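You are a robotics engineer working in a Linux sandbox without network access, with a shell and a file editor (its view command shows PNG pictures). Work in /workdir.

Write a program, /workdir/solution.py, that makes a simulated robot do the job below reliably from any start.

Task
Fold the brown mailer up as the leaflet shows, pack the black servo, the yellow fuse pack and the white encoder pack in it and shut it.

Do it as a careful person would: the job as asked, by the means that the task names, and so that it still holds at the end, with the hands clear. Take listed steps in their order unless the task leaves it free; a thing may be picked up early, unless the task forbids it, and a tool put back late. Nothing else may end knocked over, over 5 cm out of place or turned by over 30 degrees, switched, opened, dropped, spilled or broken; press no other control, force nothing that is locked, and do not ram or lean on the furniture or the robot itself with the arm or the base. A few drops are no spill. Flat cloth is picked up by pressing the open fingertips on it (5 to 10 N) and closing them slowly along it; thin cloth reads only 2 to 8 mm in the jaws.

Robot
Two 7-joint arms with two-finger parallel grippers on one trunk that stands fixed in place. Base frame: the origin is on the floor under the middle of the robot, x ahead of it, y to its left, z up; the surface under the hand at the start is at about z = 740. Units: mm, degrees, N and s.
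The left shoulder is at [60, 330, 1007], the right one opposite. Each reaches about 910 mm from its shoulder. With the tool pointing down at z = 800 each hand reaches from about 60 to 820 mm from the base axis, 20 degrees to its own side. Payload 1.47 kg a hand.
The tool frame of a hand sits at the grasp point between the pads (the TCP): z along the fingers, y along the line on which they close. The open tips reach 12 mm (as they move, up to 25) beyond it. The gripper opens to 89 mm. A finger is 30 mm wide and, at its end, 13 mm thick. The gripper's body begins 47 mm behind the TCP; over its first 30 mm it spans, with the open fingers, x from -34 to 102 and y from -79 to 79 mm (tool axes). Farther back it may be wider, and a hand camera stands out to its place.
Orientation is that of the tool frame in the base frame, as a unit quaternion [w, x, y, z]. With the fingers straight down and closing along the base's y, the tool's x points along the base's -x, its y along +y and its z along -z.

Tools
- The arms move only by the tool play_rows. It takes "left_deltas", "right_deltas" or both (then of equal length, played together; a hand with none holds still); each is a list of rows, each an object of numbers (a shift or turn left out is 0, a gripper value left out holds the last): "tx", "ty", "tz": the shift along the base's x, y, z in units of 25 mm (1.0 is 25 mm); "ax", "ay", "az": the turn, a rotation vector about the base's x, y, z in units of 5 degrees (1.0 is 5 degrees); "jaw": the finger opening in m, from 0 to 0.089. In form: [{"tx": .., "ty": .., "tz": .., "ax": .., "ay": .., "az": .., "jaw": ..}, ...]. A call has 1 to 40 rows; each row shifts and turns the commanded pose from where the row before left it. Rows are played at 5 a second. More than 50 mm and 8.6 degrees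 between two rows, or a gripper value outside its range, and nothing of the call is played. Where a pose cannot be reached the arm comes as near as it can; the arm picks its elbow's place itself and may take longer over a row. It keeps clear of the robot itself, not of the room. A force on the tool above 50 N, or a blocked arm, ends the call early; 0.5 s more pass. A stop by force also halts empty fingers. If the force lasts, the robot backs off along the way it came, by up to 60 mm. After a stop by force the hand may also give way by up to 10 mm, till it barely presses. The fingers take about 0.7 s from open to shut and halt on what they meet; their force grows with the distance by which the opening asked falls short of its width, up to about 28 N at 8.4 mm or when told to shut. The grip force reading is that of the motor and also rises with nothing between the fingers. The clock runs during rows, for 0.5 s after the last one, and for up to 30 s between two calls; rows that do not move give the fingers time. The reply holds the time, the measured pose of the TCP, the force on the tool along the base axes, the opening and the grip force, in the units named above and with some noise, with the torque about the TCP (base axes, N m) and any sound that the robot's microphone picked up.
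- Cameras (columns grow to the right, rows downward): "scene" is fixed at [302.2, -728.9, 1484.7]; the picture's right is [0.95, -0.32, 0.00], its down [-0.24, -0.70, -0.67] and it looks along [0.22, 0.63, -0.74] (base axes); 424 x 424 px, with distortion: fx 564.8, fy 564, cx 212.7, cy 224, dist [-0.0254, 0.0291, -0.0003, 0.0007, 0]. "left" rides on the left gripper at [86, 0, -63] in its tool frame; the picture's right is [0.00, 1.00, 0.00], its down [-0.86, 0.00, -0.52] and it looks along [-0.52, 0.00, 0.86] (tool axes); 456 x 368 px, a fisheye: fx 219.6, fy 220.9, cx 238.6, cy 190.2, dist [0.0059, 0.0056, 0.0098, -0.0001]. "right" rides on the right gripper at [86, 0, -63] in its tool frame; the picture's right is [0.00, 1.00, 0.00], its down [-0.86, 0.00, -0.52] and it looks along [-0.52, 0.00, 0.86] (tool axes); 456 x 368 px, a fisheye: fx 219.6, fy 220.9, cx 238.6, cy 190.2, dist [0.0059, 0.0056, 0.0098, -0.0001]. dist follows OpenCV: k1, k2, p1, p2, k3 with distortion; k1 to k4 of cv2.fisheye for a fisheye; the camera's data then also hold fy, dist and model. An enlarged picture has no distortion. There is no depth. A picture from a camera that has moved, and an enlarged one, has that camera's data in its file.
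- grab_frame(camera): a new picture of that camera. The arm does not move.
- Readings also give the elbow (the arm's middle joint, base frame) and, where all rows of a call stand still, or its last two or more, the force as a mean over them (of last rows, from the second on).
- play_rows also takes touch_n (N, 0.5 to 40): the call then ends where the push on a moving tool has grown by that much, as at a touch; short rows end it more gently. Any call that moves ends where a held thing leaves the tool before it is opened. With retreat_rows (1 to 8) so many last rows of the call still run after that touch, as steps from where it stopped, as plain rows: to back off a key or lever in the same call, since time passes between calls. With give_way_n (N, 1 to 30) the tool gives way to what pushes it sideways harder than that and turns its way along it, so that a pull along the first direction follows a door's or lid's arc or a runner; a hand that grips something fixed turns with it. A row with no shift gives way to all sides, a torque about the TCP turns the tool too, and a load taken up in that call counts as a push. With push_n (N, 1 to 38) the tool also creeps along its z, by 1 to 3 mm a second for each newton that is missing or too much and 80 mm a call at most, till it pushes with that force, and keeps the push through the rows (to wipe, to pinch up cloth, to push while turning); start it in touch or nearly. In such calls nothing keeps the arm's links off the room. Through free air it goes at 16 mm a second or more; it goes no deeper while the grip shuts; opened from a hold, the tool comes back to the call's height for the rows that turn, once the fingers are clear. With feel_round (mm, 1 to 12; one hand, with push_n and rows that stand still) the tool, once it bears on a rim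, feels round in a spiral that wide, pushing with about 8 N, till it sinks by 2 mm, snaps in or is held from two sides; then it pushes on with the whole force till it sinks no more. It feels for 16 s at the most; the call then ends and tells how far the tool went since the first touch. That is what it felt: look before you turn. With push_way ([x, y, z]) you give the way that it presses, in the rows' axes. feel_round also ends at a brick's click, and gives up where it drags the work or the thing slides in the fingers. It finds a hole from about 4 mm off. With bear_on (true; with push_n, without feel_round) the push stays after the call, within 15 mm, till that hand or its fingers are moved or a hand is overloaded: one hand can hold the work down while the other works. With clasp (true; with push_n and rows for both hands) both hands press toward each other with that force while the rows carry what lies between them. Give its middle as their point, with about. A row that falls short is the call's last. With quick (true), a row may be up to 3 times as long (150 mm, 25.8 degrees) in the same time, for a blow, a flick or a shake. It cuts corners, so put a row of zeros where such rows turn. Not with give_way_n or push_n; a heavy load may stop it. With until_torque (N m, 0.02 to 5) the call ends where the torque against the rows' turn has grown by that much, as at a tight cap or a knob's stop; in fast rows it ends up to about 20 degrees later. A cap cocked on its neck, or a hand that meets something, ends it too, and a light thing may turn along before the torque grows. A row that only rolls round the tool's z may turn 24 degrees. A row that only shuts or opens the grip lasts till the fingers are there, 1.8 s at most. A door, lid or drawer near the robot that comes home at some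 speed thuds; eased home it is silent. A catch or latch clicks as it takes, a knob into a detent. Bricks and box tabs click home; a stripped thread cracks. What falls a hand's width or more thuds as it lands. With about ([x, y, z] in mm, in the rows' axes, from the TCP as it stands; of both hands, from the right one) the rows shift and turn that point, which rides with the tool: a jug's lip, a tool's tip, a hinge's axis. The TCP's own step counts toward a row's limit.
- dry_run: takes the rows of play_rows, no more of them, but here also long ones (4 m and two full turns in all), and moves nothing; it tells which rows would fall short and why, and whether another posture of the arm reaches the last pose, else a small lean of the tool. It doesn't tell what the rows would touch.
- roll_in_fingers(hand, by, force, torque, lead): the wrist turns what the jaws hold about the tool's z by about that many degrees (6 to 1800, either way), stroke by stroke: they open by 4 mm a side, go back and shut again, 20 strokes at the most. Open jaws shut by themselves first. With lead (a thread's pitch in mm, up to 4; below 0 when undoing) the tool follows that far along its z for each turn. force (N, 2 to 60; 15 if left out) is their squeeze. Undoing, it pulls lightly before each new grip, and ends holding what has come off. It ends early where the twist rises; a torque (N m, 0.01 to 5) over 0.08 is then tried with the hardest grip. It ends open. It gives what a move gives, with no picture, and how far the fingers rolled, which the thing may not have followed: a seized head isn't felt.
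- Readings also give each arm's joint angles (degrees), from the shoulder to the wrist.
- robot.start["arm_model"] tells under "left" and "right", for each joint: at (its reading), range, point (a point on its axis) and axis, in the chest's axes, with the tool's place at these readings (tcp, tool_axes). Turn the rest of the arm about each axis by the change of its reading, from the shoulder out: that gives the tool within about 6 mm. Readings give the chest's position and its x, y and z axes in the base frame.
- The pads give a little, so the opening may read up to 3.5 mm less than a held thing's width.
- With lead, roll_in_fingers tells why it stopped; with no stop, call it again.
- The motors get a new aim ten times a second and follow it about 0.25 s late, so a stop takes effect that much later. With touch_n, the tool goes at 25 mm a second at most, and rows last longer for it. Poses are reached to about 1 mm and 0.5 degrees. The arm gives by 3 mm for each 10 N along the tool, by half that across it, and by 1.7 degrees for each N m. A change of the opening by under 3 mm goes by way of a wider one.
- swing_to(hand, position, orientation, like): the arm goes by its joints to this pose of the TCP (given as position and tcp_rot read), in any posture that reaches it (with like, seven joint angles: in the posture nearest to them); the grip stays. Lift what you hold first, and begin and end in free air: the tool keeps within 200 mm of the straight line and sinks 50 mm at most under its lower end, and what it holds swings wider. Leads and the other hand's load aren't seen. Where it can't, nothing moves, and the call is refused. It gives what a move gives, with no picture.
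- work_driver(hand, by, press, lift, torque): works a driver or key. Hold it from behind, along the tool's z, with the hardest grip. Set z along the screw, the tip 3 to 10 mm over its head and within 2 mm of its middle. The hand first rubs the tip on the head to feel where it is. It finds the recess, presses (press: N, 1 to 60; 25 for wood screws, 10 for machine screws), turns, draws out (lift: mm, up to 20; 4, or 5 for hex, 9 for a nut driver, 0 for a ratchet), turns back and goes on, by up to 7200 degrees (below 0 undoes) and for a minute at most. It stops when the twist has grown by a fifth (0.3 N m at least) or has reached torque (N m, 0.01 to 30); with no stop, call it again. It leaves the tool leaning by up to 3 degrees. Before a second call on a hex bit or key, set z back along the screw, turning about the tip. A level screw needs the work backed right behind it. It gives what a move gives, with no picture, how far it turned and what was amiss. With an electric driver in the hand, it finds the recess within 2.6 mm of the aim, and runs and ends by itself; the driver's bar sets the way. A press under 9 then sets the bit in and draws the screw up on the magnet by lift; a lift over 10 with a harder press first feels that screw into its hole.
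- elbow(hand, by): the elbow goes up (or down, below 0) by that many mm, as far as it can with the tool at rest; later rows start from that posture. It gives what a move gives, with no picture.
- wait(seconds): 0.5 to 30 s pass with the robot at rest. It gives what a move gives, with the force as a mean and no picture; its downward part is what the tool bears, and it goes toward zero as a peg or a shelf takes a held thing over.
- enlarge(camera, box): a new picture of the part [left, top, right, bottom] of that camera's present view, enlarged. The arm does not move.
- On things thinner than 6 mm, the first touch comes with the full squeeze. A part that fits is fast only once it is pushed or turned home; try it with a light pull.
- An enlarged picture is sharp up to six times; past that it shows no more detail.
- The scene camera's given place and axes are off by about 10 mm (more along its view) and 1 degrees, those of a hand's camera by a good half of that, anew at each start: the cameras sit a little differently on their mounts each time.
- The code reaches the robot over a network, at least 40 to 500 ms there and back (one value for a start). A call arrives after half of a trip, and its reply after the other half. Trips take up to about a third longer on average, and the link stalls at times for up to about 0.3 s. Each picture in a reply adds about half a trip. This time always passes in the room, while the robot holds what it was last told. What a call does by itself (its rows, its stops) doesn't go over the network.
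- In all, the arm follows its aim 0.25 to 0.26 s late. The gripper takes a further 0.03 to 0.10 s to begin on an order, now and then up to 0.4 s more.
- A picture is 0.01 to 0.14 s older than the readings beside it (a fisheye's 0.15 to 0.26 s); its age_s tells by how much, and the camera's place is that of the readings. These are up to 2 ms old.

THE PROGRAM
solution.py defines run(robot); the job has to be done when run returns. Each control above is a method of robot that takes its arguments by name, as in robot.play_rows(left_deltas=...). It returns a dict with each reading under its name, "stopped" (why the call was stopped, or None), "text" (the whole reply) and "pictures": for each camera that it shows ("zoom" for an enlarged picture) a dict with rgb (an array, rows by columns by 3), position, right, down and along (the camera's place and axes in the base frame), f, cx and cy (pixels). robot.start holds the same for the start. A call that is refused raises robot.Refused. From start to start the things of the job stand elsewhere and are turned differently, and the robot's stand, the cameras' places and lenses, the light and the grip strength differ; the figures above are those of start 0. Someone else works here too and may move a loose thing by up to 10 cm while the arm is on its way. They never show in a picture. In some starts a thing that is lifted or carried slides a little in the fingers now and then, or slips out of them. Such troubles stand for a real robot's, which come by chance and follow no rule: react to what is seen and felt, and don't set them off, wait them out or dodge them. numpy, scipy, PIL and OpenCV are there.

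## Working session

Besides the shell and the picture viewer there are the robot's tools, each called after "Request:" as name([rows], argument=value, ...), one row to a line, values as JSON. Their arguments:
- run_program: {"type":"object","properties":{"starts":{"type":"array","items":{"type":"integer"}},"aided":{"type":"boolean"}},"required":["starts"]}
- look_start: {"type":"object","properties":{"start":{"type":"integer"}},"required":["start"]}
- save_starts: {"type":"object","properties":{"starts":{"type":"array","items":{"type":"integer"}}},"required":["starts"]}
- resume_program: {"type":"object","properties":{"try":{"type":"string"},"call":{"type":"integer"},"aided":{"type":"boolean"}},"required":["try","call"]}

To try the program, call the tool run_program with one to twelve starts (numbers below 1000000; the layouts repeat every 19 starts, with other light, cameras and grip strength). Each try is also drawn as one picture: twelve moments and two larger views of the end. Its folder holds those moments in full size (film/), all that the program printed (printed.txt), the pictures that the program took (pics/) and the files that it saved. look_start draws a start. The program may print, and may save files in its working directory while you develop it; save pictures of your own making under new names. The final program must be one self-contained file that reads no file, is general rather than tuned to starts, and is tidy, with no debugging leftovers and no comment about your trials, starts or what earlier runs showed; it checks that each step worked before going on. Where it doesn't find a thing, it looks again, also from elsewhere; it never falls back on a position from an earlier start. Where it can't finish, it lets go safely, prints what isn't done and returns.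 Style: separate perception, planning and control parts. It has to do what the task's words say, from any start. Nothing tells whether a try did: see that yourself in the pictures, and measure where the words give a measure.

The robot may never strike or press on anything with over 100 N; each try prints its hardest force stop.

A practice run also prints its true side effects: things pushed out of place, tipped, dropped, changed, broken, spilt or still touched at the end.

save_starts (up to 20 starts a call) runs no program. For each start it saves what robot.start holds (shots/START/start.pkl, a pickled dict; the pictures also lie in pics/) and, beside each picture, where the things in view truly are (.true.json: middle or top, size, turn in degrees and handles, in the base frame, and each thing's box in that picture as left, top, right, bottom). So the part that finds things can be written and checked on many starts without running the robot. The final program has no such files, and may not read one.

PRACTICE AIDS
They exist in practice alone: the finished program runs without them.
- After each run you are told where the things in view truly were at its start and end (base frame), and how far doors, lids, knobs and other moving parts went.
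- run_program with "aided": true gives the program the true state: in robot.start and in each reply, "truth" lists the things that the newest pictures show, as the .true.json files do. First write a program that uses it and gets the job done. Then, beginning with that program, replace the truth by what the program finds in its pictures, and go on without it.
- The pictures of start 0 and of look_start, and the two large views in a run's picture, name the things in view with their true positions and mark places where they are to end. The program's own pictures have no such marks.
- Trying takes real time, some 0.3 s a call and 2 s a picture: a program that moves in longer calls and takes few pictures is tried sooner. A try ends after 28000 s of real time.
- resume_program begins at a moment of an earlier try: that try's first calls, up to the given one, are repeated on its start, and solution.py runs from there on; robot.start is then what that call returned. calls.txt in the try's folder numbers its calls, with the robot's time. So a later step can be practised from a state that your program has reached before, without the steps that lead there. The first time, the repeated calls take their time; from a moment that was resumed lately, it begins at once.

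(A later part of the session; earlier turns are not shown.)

```bash
cd /workdir && sed -n 1,290p src/20_perception.py
```

```text
# =============================================================================================
# Perception
# =============================================================================================

def soft(values, middle, width):
    """-1 well under the middle, +1 well over it."""
    return np.clip((values - middle) / width, -1, 1)


def sample(image, pixels):
    pixels = pixels.astype(np.float32)
    return cv2.remap(image.astype(np.float32), pixels[..., 0], pixels[..., 1], cv2.INTER_LINEAR)


def fill(mask, pixels):
    return cv2.fillPoly(mask, [np.int32(pixels * 16)], 1, shift=4)


def climb(score, start, steps):
    """Pattern search for the highest score near a start."""
    best = np.array(start, float)
    top = score(best)
    for moves in (np.vstack([np.diag(steps), -np.diag(steps)]) / k for k in (1, 2, 4, 8)):
        for _ in range(12):
            value, k = max((score(best + move), k) for k, move in enumerate(moves))
            if value <= top:
                break
            best, top = best + moves[k], value
    return top, tuple(best)


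class Table(namedtuple("Table", "edge slope far left right")):
    """The table's top: the line of its front edge, and how far it is free."""

    def edge_at(self, y):
        return self.edge + self.slope * y

    @property
    def edge_yaw(self):
        return -np.degrees(np.arctan(self.slope))

    def holds(self, spots, margin=0):
        x, y = spots[..., 0], spots[..., 1]
        return ((x > self.edge_at(y) + margin) & (x < self.far - margin)
                & (y > self.right + margin) & (y < self.left - margin))


class View:
    """A hand camera's picture, and the place from which it was taken."""

    COARSE = 4
    FIELD = np.radians(60)

    def __init__(self, hand, picture, poses):
        self.hand, self.poses = hand, poses
        self.given_place = np.array(picture["position"], float)
        self.given_axes = np.column_stack([picture[key] for key in ("right", "down", "along")])
        self.focal = np.array([picture["f"], picture["fy"]])
        self.middle = np.array([picture["cx"], picture["cy"]])
        self.lens = [*picture["dist"][::-1], 1]
        red, self.light, blue = cv2.split(
            cv2.GaussianBlur(picture["rgb"].astype(np.float32), (0, 0), 0.7) + 2)
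        self.tints = np.log(red / self.light), np.log(self.light / blue)

    def mount(self, correction):
        self.place = self.given_place + self.given_axes @ correction[:3]
        self.axes = self.given_axes @ turn(correction[3:])

    def project(self, points):
        local = (points - self.place) @ self.axes
        across = np.maximum(np.hypot(local[..., 0], local[..., 1]), 1e-6)
        angle = np.minimum(np.arctan2(across, local[..., 2]), 1.9)
        stretch = angle * np.polyval(self.lens, angle ** 2) / across
        return local[..., :2] * stretch[..., None] * self.focal + self.middle

    def rays(self, pixels):
        flat = (pixels - self.middle) / self.focal
        across = np.maximum(np.linalg.norm(flat, axis=-1, keepdims=True), 1e-6)
        angles = np.linspace(0, 1.6, 80)
        angle = np.interp(across, angles * np.polyval(self.lens, angles ** 2), angles)
        return np.concatenate([flat / across * np.sin(angle), np.cos(angle)], -1) @ self.axes.T

    def on_level(self, pixels, height=0):
        """Where the pixels' rays meet the level at a height over the table."""
        rays = self.rays(pixels)
        return self.place + rays * (TABLE_Z + height - self.place[2]) / np.minimum(rays[..., 2:], -1e-6)

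    def hits_hand(self, rays, pose):
        low, high = hand_blocks(pose.jaw)
        start, ways = (self.place - pose.p) @ pose.R, (rays @ pose.R)[..., None, :] + 1e-9
        first, last = (low - 2 - start) / ways, (high + 2 - start) / ways
        enters, leaves = np.minimum(first, last).max(-1), np.maximum(first, last).min(-1)
        return ((enters < leaves) & (enters > 15)).any(-1)

    def prepare(self, correction, white, table):
        """Works out which pixels tell something, and how much each speaks for card."""
        def enlarged(mask):
            return cv2.resize(np.float32(mask), self.light.shape[::-1]) > 0.9

        self.mount(correction)
        rows, columns = np.array(self.light.shape) // self.COARSE
        pixels = (np.dstack(np.meshgrid(range(columns), range(rows))) + 0.5) * self.COARSE - 0.5
        rays = self.rays(pixels)
        hidden = np.any([self.hits_hand(rays, pose) for pose in self.poses.values()], axis=0)
        self.usable = enlarged((rays @ self.axes[:, 2] > np.cos(self.FIELD)) & ~hidden)
        self.central = enlarged(rays @ self.axes[:, 2] > cos(48))
        self.on_table = enlarged(table.holds(self.on_level(pixels)) if table else np.zeros_like(hidden))
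        self.red, self.yellow = self.tints[0] - white[0], self.tints[1] - white[1]
        card = soft(self.red - 0.1 * np.clip(self.yellow, 0, 0.6), 0.075, 0.05)
        card = np.where(self.on_table, card, np.minimum(0.4 * soft(-self.red, -0.35, 0.05), card))
        self.card = card * self.usable * ((self.yellow < 1) | (card < 0))
        self.coarse_card = cv2.resize(self.card, (columns, rows), interpolation=cv2.INTER_AREA)

    def coarse(self, pixels):
        return (pixels + 0.5) / self.COARSE - 0.5


# ---- Fitting the mailer's model to pictures

class Outlines:
    """Points of all panels, so that they can be placed and drawn in one go."""

    def __init__(self, points):
        self.points = np.vstack(points)
        self.panel = np.repeat(range(len(points)), list(map(len, points)))
        self.breaks = np.cumsum(list(map(len, points)))[:-1]

    def placed(self, box):
        R, t = map(np.array, zip(*box.placed().values()))
        return np.einsum("nij,nj->ni", R[self.panel], self.points) + t[self.panel]

    def drawn(self, pixels, shape):
        mask = np.zeros(shape, np.uint8)
        for polygon in np.split(pixels, self.breaks):
            fill(mask, polygon)
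        return mask


RIMS = Outlines([rim_points(panel.outline, 25) for panel in PANELS.values()])
EDGES = [Outlines([outline_points(panel.outline, 7)[0] + shift(outline_points(panel.outline, 7)[1])
                   for panel in PANELS.values()])
         for shift in (lambda n: -Z * CARD / 2, lambda n: Z * CARD / 2,
                       lambda n: np.cross(n, Z) - Z * CARD / 2)]


def cover(views, points):
    """How much of what looks like card the mailer covers, with its rims at these points."""
    return sum(float(view.coarse_card[RIMS.drawn(view.coarse(view.project(points)),
                                                 view.coarse_card.shape) > 0].sum()) for view in views)


class Silhouette:
    """Points of the mailer's outline in one view, each matched with a nearby edge of card."""

    def __init__(self, view, box, reach):
        self.view = view
        points = [edges.placed(box) for edges in EDGES]
        outer, inner, beside = map(view.project, points)
        normal = unit((beside - outer)[:, ::-1] * [1, -1] + 1e-9)
        index, normal = np.tile(np.arange(len(outer)), 2), np.vstack([normal, -normal])
        face = ((inner - outer)[index] * normal).sum(1) > 0
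        pixel = np.where(face[:, None], inner[index], outer[index])
        scale = np.hypot(1, view.focal[0] / np.linalg.norm(points[0] - view.place, axis=1))[index]

        def at(image, steps):
            return sample(image, pixel[:, None] + (normal * scale[:, None])[:, None]
                          * np.reshape(steps, (1, -1, 1)))

        covered = RIMS.drawn(view.project(RIMS.placed(box)), view.light.shape)
        keep = (at(covered, [1.5, 3]).max(1) < 0.5) & (at(view.usable, [-2, 3]).min(1) > 0.5)
        if not keep.any():
            keep[0] = True
        self.index, self.face = index[keep], face[keep]
        pixel, normal, scale = pixel[keep], normal[keep], scale[keep]
        steps = np.arange(-reach - 2, reach + 2.1, 0.5)
        red = at(np.clip(view.red, -0.1, 0.3), steps)
        means = sum(red[:, k:len(steps) - 3 + k] for k in range(4)) / 4
        drop = (means[:, :-5] - means[:, 5:]) * (at(view.usable, steps[8:]) > 0.5)
        merit = np.maximum(drop, 0) * np.exp(-(steps[4:-4] / reach) ** 2 / 2)
        peak = merit * (np.abs(steps[4:-4] - steps[4:-4][merit.argmax(1), None]) < 1.1)
        peak = np.maximum(peak - 0.7 * merit.max(1, keepdims=True), 0) + 1e-12
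        self.offset = peak @ steps[4:-4] / peak.sum(1)
        self.on_table = at(view.on_table, [3])[:, 0] > 0.5
        over_floor = ~self.on_table & (at(view.red, steps).max(1) > 0.35)
        self.weight = np.clip((drop.max(1) - 0.03) / 0.06, 0, 1) * ~over_floor
        self.target, self.gauge = pixel + normal * (self.offset * scale)[:, None], normal / scale[:, None]

    def misses(self, outer, inner):
        points = np.where(self.face[:, None], inner[self.index], outer[self.index])
        return ((self.view.project(points) - self.target) * self.gauge).sum(1)

    def tally(self):
        """How many points should show against the table, and how many of them do."""
        return self.on_table.sum(), (self.on_table & (self.weight > 0.4) & (np.abs(self.offset) < 1.8)).sum()


def refine(views, box, leeway, mounts=None):
    """Fits the values named in leeway, and the cameras' mounts if given, to the edges of card."""
    sigma = np.array([*leeway.values()] + ([6] * 3 + [0.7] * 3) * 2 * bool(mounts))
    change = np.zeros(len(sigma))

    def changed(by):
        if mounts:
            mounts.update(zip(HANDS, by[len(leeway):].reshape(2, 6)))
            for view in views:
                view.mount(mounts[view.hand])
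        return box.but({key: box[key] + float(value) for key, value in zip(leeway, by)})

    def misses(by):
        state = changed(by)
        faces = [edges.placed(state) for edges in EDGES[:2]]
        return np.concatenate([outline.misses(*faces) for outline in outlines])

    for reach in (10, 10, 7, 5, 4, 3):
        outlines = [Silhouette(view, changed(change), reach) for view in views]
        weight = np.concatenate([outline.weight for outline in outlines]) / 3
        miss, step = misses(change), np.zeros(len(sigma))
        slopes = np.column_stack([(misses(change + d) - miss) / 0.1 for d in np.eye(len(sigma)) * 0.1])
        for _ in range(5):
            weighted = slopes.T * weight / (1 + ((miss + slopes @ step) * 4 / reach) ** 2)
            step = -np.linalg.solve(weighted @ slopes + np.diag(sigma ** -2.0),
                                    weighted @ miss + change / sigma ** 2)
        change += step
    return changed(change)


def agreement(views, box):
    """The share of the mailer's outline that the pictures bear out."""
    due, found = np.sum([Silhouette(view, box, 4).tally() for view in views], axis=0)
    return found / (due + 5)


def search(views, box, reach, degrees):
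    """The few places around the given one at which the mailer covers most card."""
    rims = (RIMS.placed(box) - box.origin) @ box.axes

    def score(place):
        return cover(views, rims @ turn(Z, place[2]).T + [*place[:2], TABLE_Z])

    shifts = np.arange(-reach, reach + 1, 20)
    places = [(box["x"] + x, box["y"] + y, box["yaw"] + yaw) for x in shifts for y in shifts
              for yaw in range(-degrees, degrees + 1, 10)]
    found = sorted(climb(score, place, [10, 10, 5]) for place in sorted(places, key=score)[-8:])
    boxes = []
    for _, place in reversed(found):
        other = box.but(dict(zip(("x", "y", "yaw"), place)))
        if not any(other.near(known, 8, 4) for known in boxes):
            boxes.append(other)
    return boxes[:3]


def variants(box, part):
    """The states that a crease, or a whole side, may be in."""
    if part == "rocked":
        return [{part: 1 - box[part]}]
    if part in HANDS:
        return [side_angles(part, shape) for shape in SIDE_SHAPES]
    angles = {"front wall": (0, 111), "back wall": (0, 101)}.get(part, (-15, 121))
    return [{part: angle} for angle in range(*angles, 5)]


def scan(views, box, parts):
    """Tries each of the parts through its states; a change has to be borne out clearly."""
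    for part in parts:
        changes = [{}] + variants(box, part)
        scores = [cover(views, RIMS.placed(box.but(change)))
                  - 0.25 * max((abs(angle - box[key]) for key, angle in change.items()), default=0)
                  for change in changes]
        if max(scores) > scores[0] + 6:
            box = box.but(changes[int(np.argmax(scores))])
    return box


# ---- The things to pack

Match = namedtuple("Match", "merit fit thing view")


class Evidence:
    """How much each pixel of a view speaks for one of the things."""

    def __init__(self, view, name, box):
        self.view, self.name = view, name
        self.scale = view.focal[0] / (view.place[2] - TABLE_Z)
        rims, raised = RIMS.placed(box), np.zeros(view.light.shape, np.uint8)
        for panel in np.split(rims, RIMS.breaks):
            if panel[:, 2].max() > TABLE_Z + 12:
                fill(raised, view.project(panel))
```

```bash
cd /workdir && sed -n 291,560p src/20_perception.py; grep -n -i "truth\|open(\|pickle\|\.save(\|imwrite\|TODO\|debug\|trial\|start [0-9]" solution.py
```

```text
        self.open = view.usable & (cv2.dilate(raised, np.ones((5, 5))) == 0)
        self.ground = self.open & view.on_table
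        self.shades = np.log(view.light), view.yellow
        light = view.light / self.shaped(view.light * self.ground + 1, cv2.MORPH_CLOSE, 75)
        label = np.maximum(soft(light, 0.6, 0.15), 0.7 * soft(view.red, 0.7, 0.2) - 0.3)
        self.label = np.minimum(label, soft(view.red - view.yellow, -0.6, 0.2)) * self.open
        self.body = self.colour(light) * self.open

    def shaped(self, image, how, millimetres):
        size = int(millimetres * self.scale / 2) * 2 + 1
        return cv2.morphologyEx(image.astype(np.float32), how, np.ones((size, size), np.uint8))

    def colour(self, light):
        red, yellow = self.view.red, self.view.yellow
        if self.name == "black servo":
            return np.maximum(soft(-light, -0.45, 0.12), soft(red, 0.7, 0.2))
        lit = self.shaped(self.view.light, cv2.MORPH_CLOSE, 8)
        grey = self.ground & (red < 0.1) & (light > 0.55)
        bright = soft(lit / self.shaped(np.where(grey, lit, 999), cv2.MORPH_OPEN, 80), 1.17, 0.12)
        if self.name == "yellow fuse pack":
            body = np.minimum(soft(yellow - red, 0.35, 0.2), soft(red, 0, 0.04))
            body = np.where(red < 0.1, np.maximum(body, np.minimum(bright, 0)), body)
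        else:
            body = np.minimum(bright, soft(-yellow, -0.2, 0.1))
        body = np.minimum(np.maximum(body, soft(-yellow, 0.2, 0.12)), soft(light, 0.15, 0.1))
        return self.shaped(body, cv2.MORPH_CLOSE, 9)

    def score(self, place, size):
        """How well a block of this size at this place matches the colours; about 1 at best."""
        def pixels(*sides):
            return self.view.project(block_corners(place, *sides))

        def hull(length, width, *heights):
            corners = [pixels(length, width, height) for height in heights]
            return cv2.convexHull(np.float32(np.vstack(corners)))[:, 0]

        def inside(polygon):
            return fill(np.zeros(body.shape, np.uint8), polygon - low) > 0

        length, width, height = size
        top, whole = pixels(*size), hull(length, width, 0, height)
        wide = hull(length + 12, width + 12, 0, height)
        low = np.clip(wide.min(0), 0, np.array(self.body.shape[::-1]) - 2).astype(int)
        high = np.clip(wide.max(0), low + 2, 2000).astype(int)
        body, label, shown = (image[low[1]:high[1] + 1, low[0]:high[0] + 1]
                              for image in (self.body, self.label, self.open))
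        in_top, in_hull, in_wide = map(inside, (top, whole, wide))
        if self.name == "black servo" and size == BODIES[self.name]:
            body = np.where(inside(pixels(length, 8, height)), 0.6 + label,
                            np.where(in_top, np.maximum(body, -0.3), body))
        elif self.name == "black servo":
            band = hull(length, width, 11, 25) if length > height else hull(14, width, 0, height)
            body = np.where(inside(band) & ~in_top, np.maximum(body, label), body)
        sides = 0.2 if self.name == "white encoder pack" else 1
        total = (body[in_top].sum() + sides * np.maximum(body[in_hull & ~in_top], -0.5).sum()
                 - np.maximum(body[in_wide & ~in_hull], 0).sum())
        area = sides * cv2.contourArea(whole) + (1 - sides) * cv2.contourArea(np.float32(top)) + 30
        return total / area * min(1, (in_wide & shown).sum() / cv2.contourArea(wide)) ** 2

    def outline(self, place, size):
        """How sharply the sides of the block's top stand out; 1 at best."""
        def along(margin):
            corners = block_corners(place, size[0] + margin, size[1] + margin, size[2])
            return self.view.project(np.linspace(corners, np.roll(corners, 1, axis=0), 12)[1:-1])

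        inside, outside = along(-3), along(3)
        steps = sum(np.abs(sample(shade, inside) - sample(shade, outside)) for shade in self.shades)
        return float(np.tanh(steps / 0.4).mean())

    def printed(self, place, size):
        """How surely the block's top bears print or a label."""
        inner = self.view.project(block_corners(place, size[0] - 8, size[1] - 8, size[2]))
        ends = np.linspace(inner[:2], inner[:1:-1], 15)
        shade = sample(self.shades[0], np.linspace(ends[:, 0], ends[:, 1], 15))
        return float(np.clip((shade - cv2.blur(shade, (5, 5))).std() / 0.04, 0, 1))

    def spots(self):
        """The few pixels around which the thing's colours stand out most."""
        def blurred(image, millimetres):
            return cv2.GaussianBlur(np.float32(image), (0, 0), millimetres * self.scale)

        body = np.where(self.ground, self.body, np.minimum(self.body, 0))
        peaks = (blurred(body, 5) - blurred(np.maximum(body, 0), 22) * 0.7) * self.view.central
        pixels = np.argwhere(body > 0)[:, ::-1]
        for _ in range(4):
            _, height, _, peak = cv2.minMaxLoc(peaks)
            if height < 0.05:
                return
            cv2.circle(peaks, peak, int(35 * self.scale), 0, -1)
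            for _ in range(3):
                distances = np.linalg.norm(pixels - peak, axis=1)
                peak = pixels[distances < distances.min() + 32 * self.scale].mean(0)
            yield peak

    def match(self, size, starts, is_expected=False):
        """Fits a block of this size from the best of the starts; lying flat is the likelier pose.

        A thing on edge shows little of its colour, so where it is expected its outline is enough.
        """
        def fit(place):
            return self.score(place, size) + self.outline(place, size) * 0.7

        best, place = max(climb(fit, start, [3, 3, 6]) for start in sorted(starts, key=fit)[-3:])
        outline = self.outline(place, size)
        trust = max(self.printed(place, size), ramp(outline, [0.35, 0.62], [0, 0.9]))
        merit = (min(self.score(place, size), 0.8) + outline / 2) * trust
        is_on_edge = size != BODIES[self.name]
        if is_expected and is_on_edge:
            merit = max(merit, outline + 0.18)
        favour = 0.1 * is_expected - 0.1 * is_on_edge
        return Match(merit + favour, best + favour, Thing(self.name, *place, size), self.view)

    def matches(self, expected):
        """Fits the thing at each of the spots and where it is expected; once handled, it may be on edge."""
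        a, b, c = BODIES[self.name]
        sizes, shifts = [(a, b, c)], np.arange(-12, 13, 6)
        if expected:
            sizes += [(a, c, b), (b, c, a)]
            yield self.match(expected.size, [(expected.x, expected.y, expected.yaw)], is_expected=True)
        for spot, size in itertools.product(self.spots(), sizes):
            x, y, _ = self.view.on_level(spot, 0.7 * size[2])
            yield self.match(size, itertools.product(x + shifts, y + shifts, range(0, 180, 15)))


def area_in_box(view, box, name):
    """How many square mm of the thing's colour show through the box's opening."""
    u, v = np.meshgrid(np.arange(-50, 51, 2.0), np.arange(-76, 77, 2.0))
    pixels = view.project(np.dstack([u, v, np.full_like(u, 21)]) @ box.axes.T + box.origin)
    eye = box.from_base(view.place)
    to_rim = 44 / (eye[2] - 21)
    shown = ((np.abs(u + (eye[0] - u) * to_rim) < 51) & (np.abs(v + (eye[1] - v) * to_rim) < 76)
             & (sample(view.usable, pixels) > 0.9))
    red, yellow, light = (sample(image, pixels) for image in (view.red, view.yellow, view.light))
    light /= np.percentile(view.light[view.usable], 60)

    def shaped(image, how, size):
        return cv2.morphologyEx(np.float32(image * shown), how, np.ones((size, size)), borderValue=0)

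    if name == "black servo":
        beside_sharp_edge = shaped(shaped(light, cv2.MORPH_DILATE, 3) > 1.5 * light, cv2.MORPH_DILATE, 13)
        found = beside_sharp_edge * (light < 0.25) * (shaped(light, cv2.MORPH_DILATE, 15) > 2.5 * light)
    elif name == "yellow fuse pack":
        found = (yellow - red > 0.6) & (light > 0.35)
    else:
        white = (red < 0.13) & (yellow < 0.25) & (light > 0.4)
        found = shaped(shaped(white, cv2.MORPH_CLOSE, 3), cv2.MORPH_OPEN, 9)
    return 4 * (found * shown).sum()


class Eyes:
    """Takes pictures with the hand cameras and finds the table, the mailer and the things."""

    GROUND = np.dstack(np.meshgrid(np.arange(180, 1050, 3.0), np.arange(-750, 751, 3.0), indexing="ij")
                       + (np.full((290, 501), TABLE_Z),))

    def __init__(self, robot, arms):
        self.robot, self.arms = robot, arms
        self.mounts = {hand: np.zeros(6) for hand in HANDS}
        self.whites = {hand: np.zeros(2) for hand in HANDS}
        self.table = None

    def views(self, hands):
        poses = {hand: self.arms.pose(hand) for hand in HANDS}
        return self.prepared([View(hand, self.robot.grab_frame(camera=hand)["pictures"][hand], poses)
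                              for hand in hands])

    def prepared(self, views):
        for view in views:
            view.prepare(self.mounts[view.hand], self.whites[view.hand], self.table)
        return views

    def from_above(self, views, image):
        """A map of the table's level: the mean of what the views see there, or NaN."""
        pixels = [view.project(self.GROUND) for view in views]
        seen = [sample(view.usable, p) > 0.9 for view, p in zip(views, pixels)]
        total = sum(sample(image(view), p) * s for view, p, s in zip(views, pixels, seen))
        return np.where(sum(seen) > 0, total / np.maximum(sum(seen), 1), np.nan)

    def find_blank(self, views):
        """Takes the table's grey as white, then finds the flat blank as the largest piece of card."""
        ahead = (np.abs(self.GROUND[..., 0] - 570) < 120) & (np.abs(self.GROUND[..., 1]) < 450)
        for view in views:
            self.whites[view.hand] = [np.nanpercentile(self.from_above([view], lambda v: v.tints[k])[ahead], 30)
                                      for k in range(2)]
        self.table = None
        card = self.from_above(self.prepared(views), lambda view: view.card) > 0.2
        count, _, stats, middles = cv2.connectedComponentsWithStats(cv2.erode(np.uint8(card), np.ones((9, 9))))
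        if count < 2:
            raise Setback("the blank isn't to be seen")
        column, row = middles[1 + stats[1:, cv2.CC_STAT_AREA].argmax()].astype(int)
        x, y, _ = self.GROUND[row, column]
        box = search(views, Mailer(x=x - 45, y=y, yaw=0), 80, 70)[0]
        return refine(views, box, {"x": 20, "y": 20, "yaw": 10})

    def calibrate(self, views, box):
        """Finds how the cameras sit, from the blank as seen with the hands turned two ways."""
        for _ in range(2):
            box = refine(views, box, {"x": 20, "y": 20, "yaw": 10}, self.mounts)
        self.table = self.find_table(self.prepared(views), box)
        if min(agreement([view], box) for view in self.prepared(views)) < 0.6:
            raise Setback("the pictures of the blank don't agree")
        return box

    def find_table(self, views, box):
        def grey(view):
            return np.minimum(soft(-np.abs(view.red), -0.11, 0.04), soft(-view.yellow, -0.4, 0.1))

        def bound(profile, start, way, least):
            profile = median_filter(profile, 51, mode="nearest")[start::way]
            return start + way * np.append(np.flatnonzero(profile < least), len(profile) - 1)[0]

        xs, ys = self.GROUND[:, 0, 0], self.GROUND[0, :, 1]
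        blank = RIMS.drawn((RIMS.placed(box)[:, 1::-1] - [ys[0], xs[0]]) / 3, self.GROUND.shape[:2])
        free = cv2.dilate(blank, np.ones((7, 7))) == 0
        over = np.where(free, self.from_above([view for view in views if view.place[2] < 1030], grey), np.nan)
        rise = np.nan_to_num(np.roll(over, -2, axis=0) - np.roll(over, 2, axis=0))
        rise[xs > box["x"]] = 0

        def along_edge(line):
            rows = (line[0] + ys * tan(line[1]) - xs[0]) / 3
            return float(sample(rise, np.dstack([np.arange(len(ys)), rows])).sum())

        lines = itertools.product(np.arange(xs[0], box["x"], 3), range(-6, 7))
        strength, (edge, angle) = climb(along_edge, max(lines, key=along_edge), [2, 0.5])
        if strength < 60:
            raise Setback("the table's edge isn't to be seen")
        top = np.where(free, self.from_above(views, grey), np.nan)
        seen, row = ~np.isnan(top), int((box["x"] - xs[0]) / 3)
        band, strip = (xs > edge + 30) & (xs < edge + 330), np.abs(ys) < 150
        across = (np.nansum(top[band], axis=0) + 10) / (seen[band].sum(0) + 10)
        ahead = (np.nansum(top[:, strip], axis=1) + 25) / (seen[:, strip].sum(1) + 25)
        sides = [ys[bound(across, len(ys) // 2, way, 0.1)] for way in (1, -1)]
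        return Table(edge, tan(angle), xs[bound(ahead, row + 80, 1, 0.7)] - 50, *sides)

    def track(self, box, loose):
        """The mailer's state now, given what is expected and which parts may be far from it."""
        def fitted(start):
            start = scan(views, start, loose * min(len(loose), 2))
            leeway = {"x": 10, "y": 10, "yaw": 5}
            leeway.update({crease: 1.5 for crease in SPRINGY if start[crease]})
            leeway.update({crease: 8 for crease in loose if crease in PANELS})
            found = refine(views, start, leeway)
            return agreement(views, found), found

        views = self.views(HANDS)
        share, found = fitted(box)
        if share < 0.75:
            starts = [box]
            if "rocked" in loose and box["back wall"] > 0:
                starts.append(box.but({"rocked": 1 - box["rocked"]}))
            fits = [fitted(other) for start in starts for other in search(views, start, 120, 30)]
            share, found = max([(share + 0.05, found)] + fits, key=lambda fit: fit[0])
        if share < 0.5:
            raise Setback("the mailer isn't to be made out")
        return found.but({crease: box[crease] for crease in SMALL_FLAPS if crease not in loose})

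    def find_thing(self, name, views, box, expected=None):
        """The thing on the table, as the nearest view that shows it well has it, or None."""
        matches = [match for view in views for match in Evidence(view, name, box).matches(expected)
                   if match.merit > (0.88 if name == "black servo" else 0.58)]
        if not matches:
            return None
        surest = max(matches, key=lambda m: m.merit - np.linalg.norm(m.thing.foot - m.view.place) / 1000)
        rivals = [m for m in matches
                  if m.view is surest.view and np.linalg.norm(m.thing.foot - surest.thing.foot) < 30]
        return max(rivals, key=lambda m: m.fit).thing

    def is_packed(self, name, box):
        return max(area_in_box(view, box, name) for view in self.views(HANDS)) > 700
```

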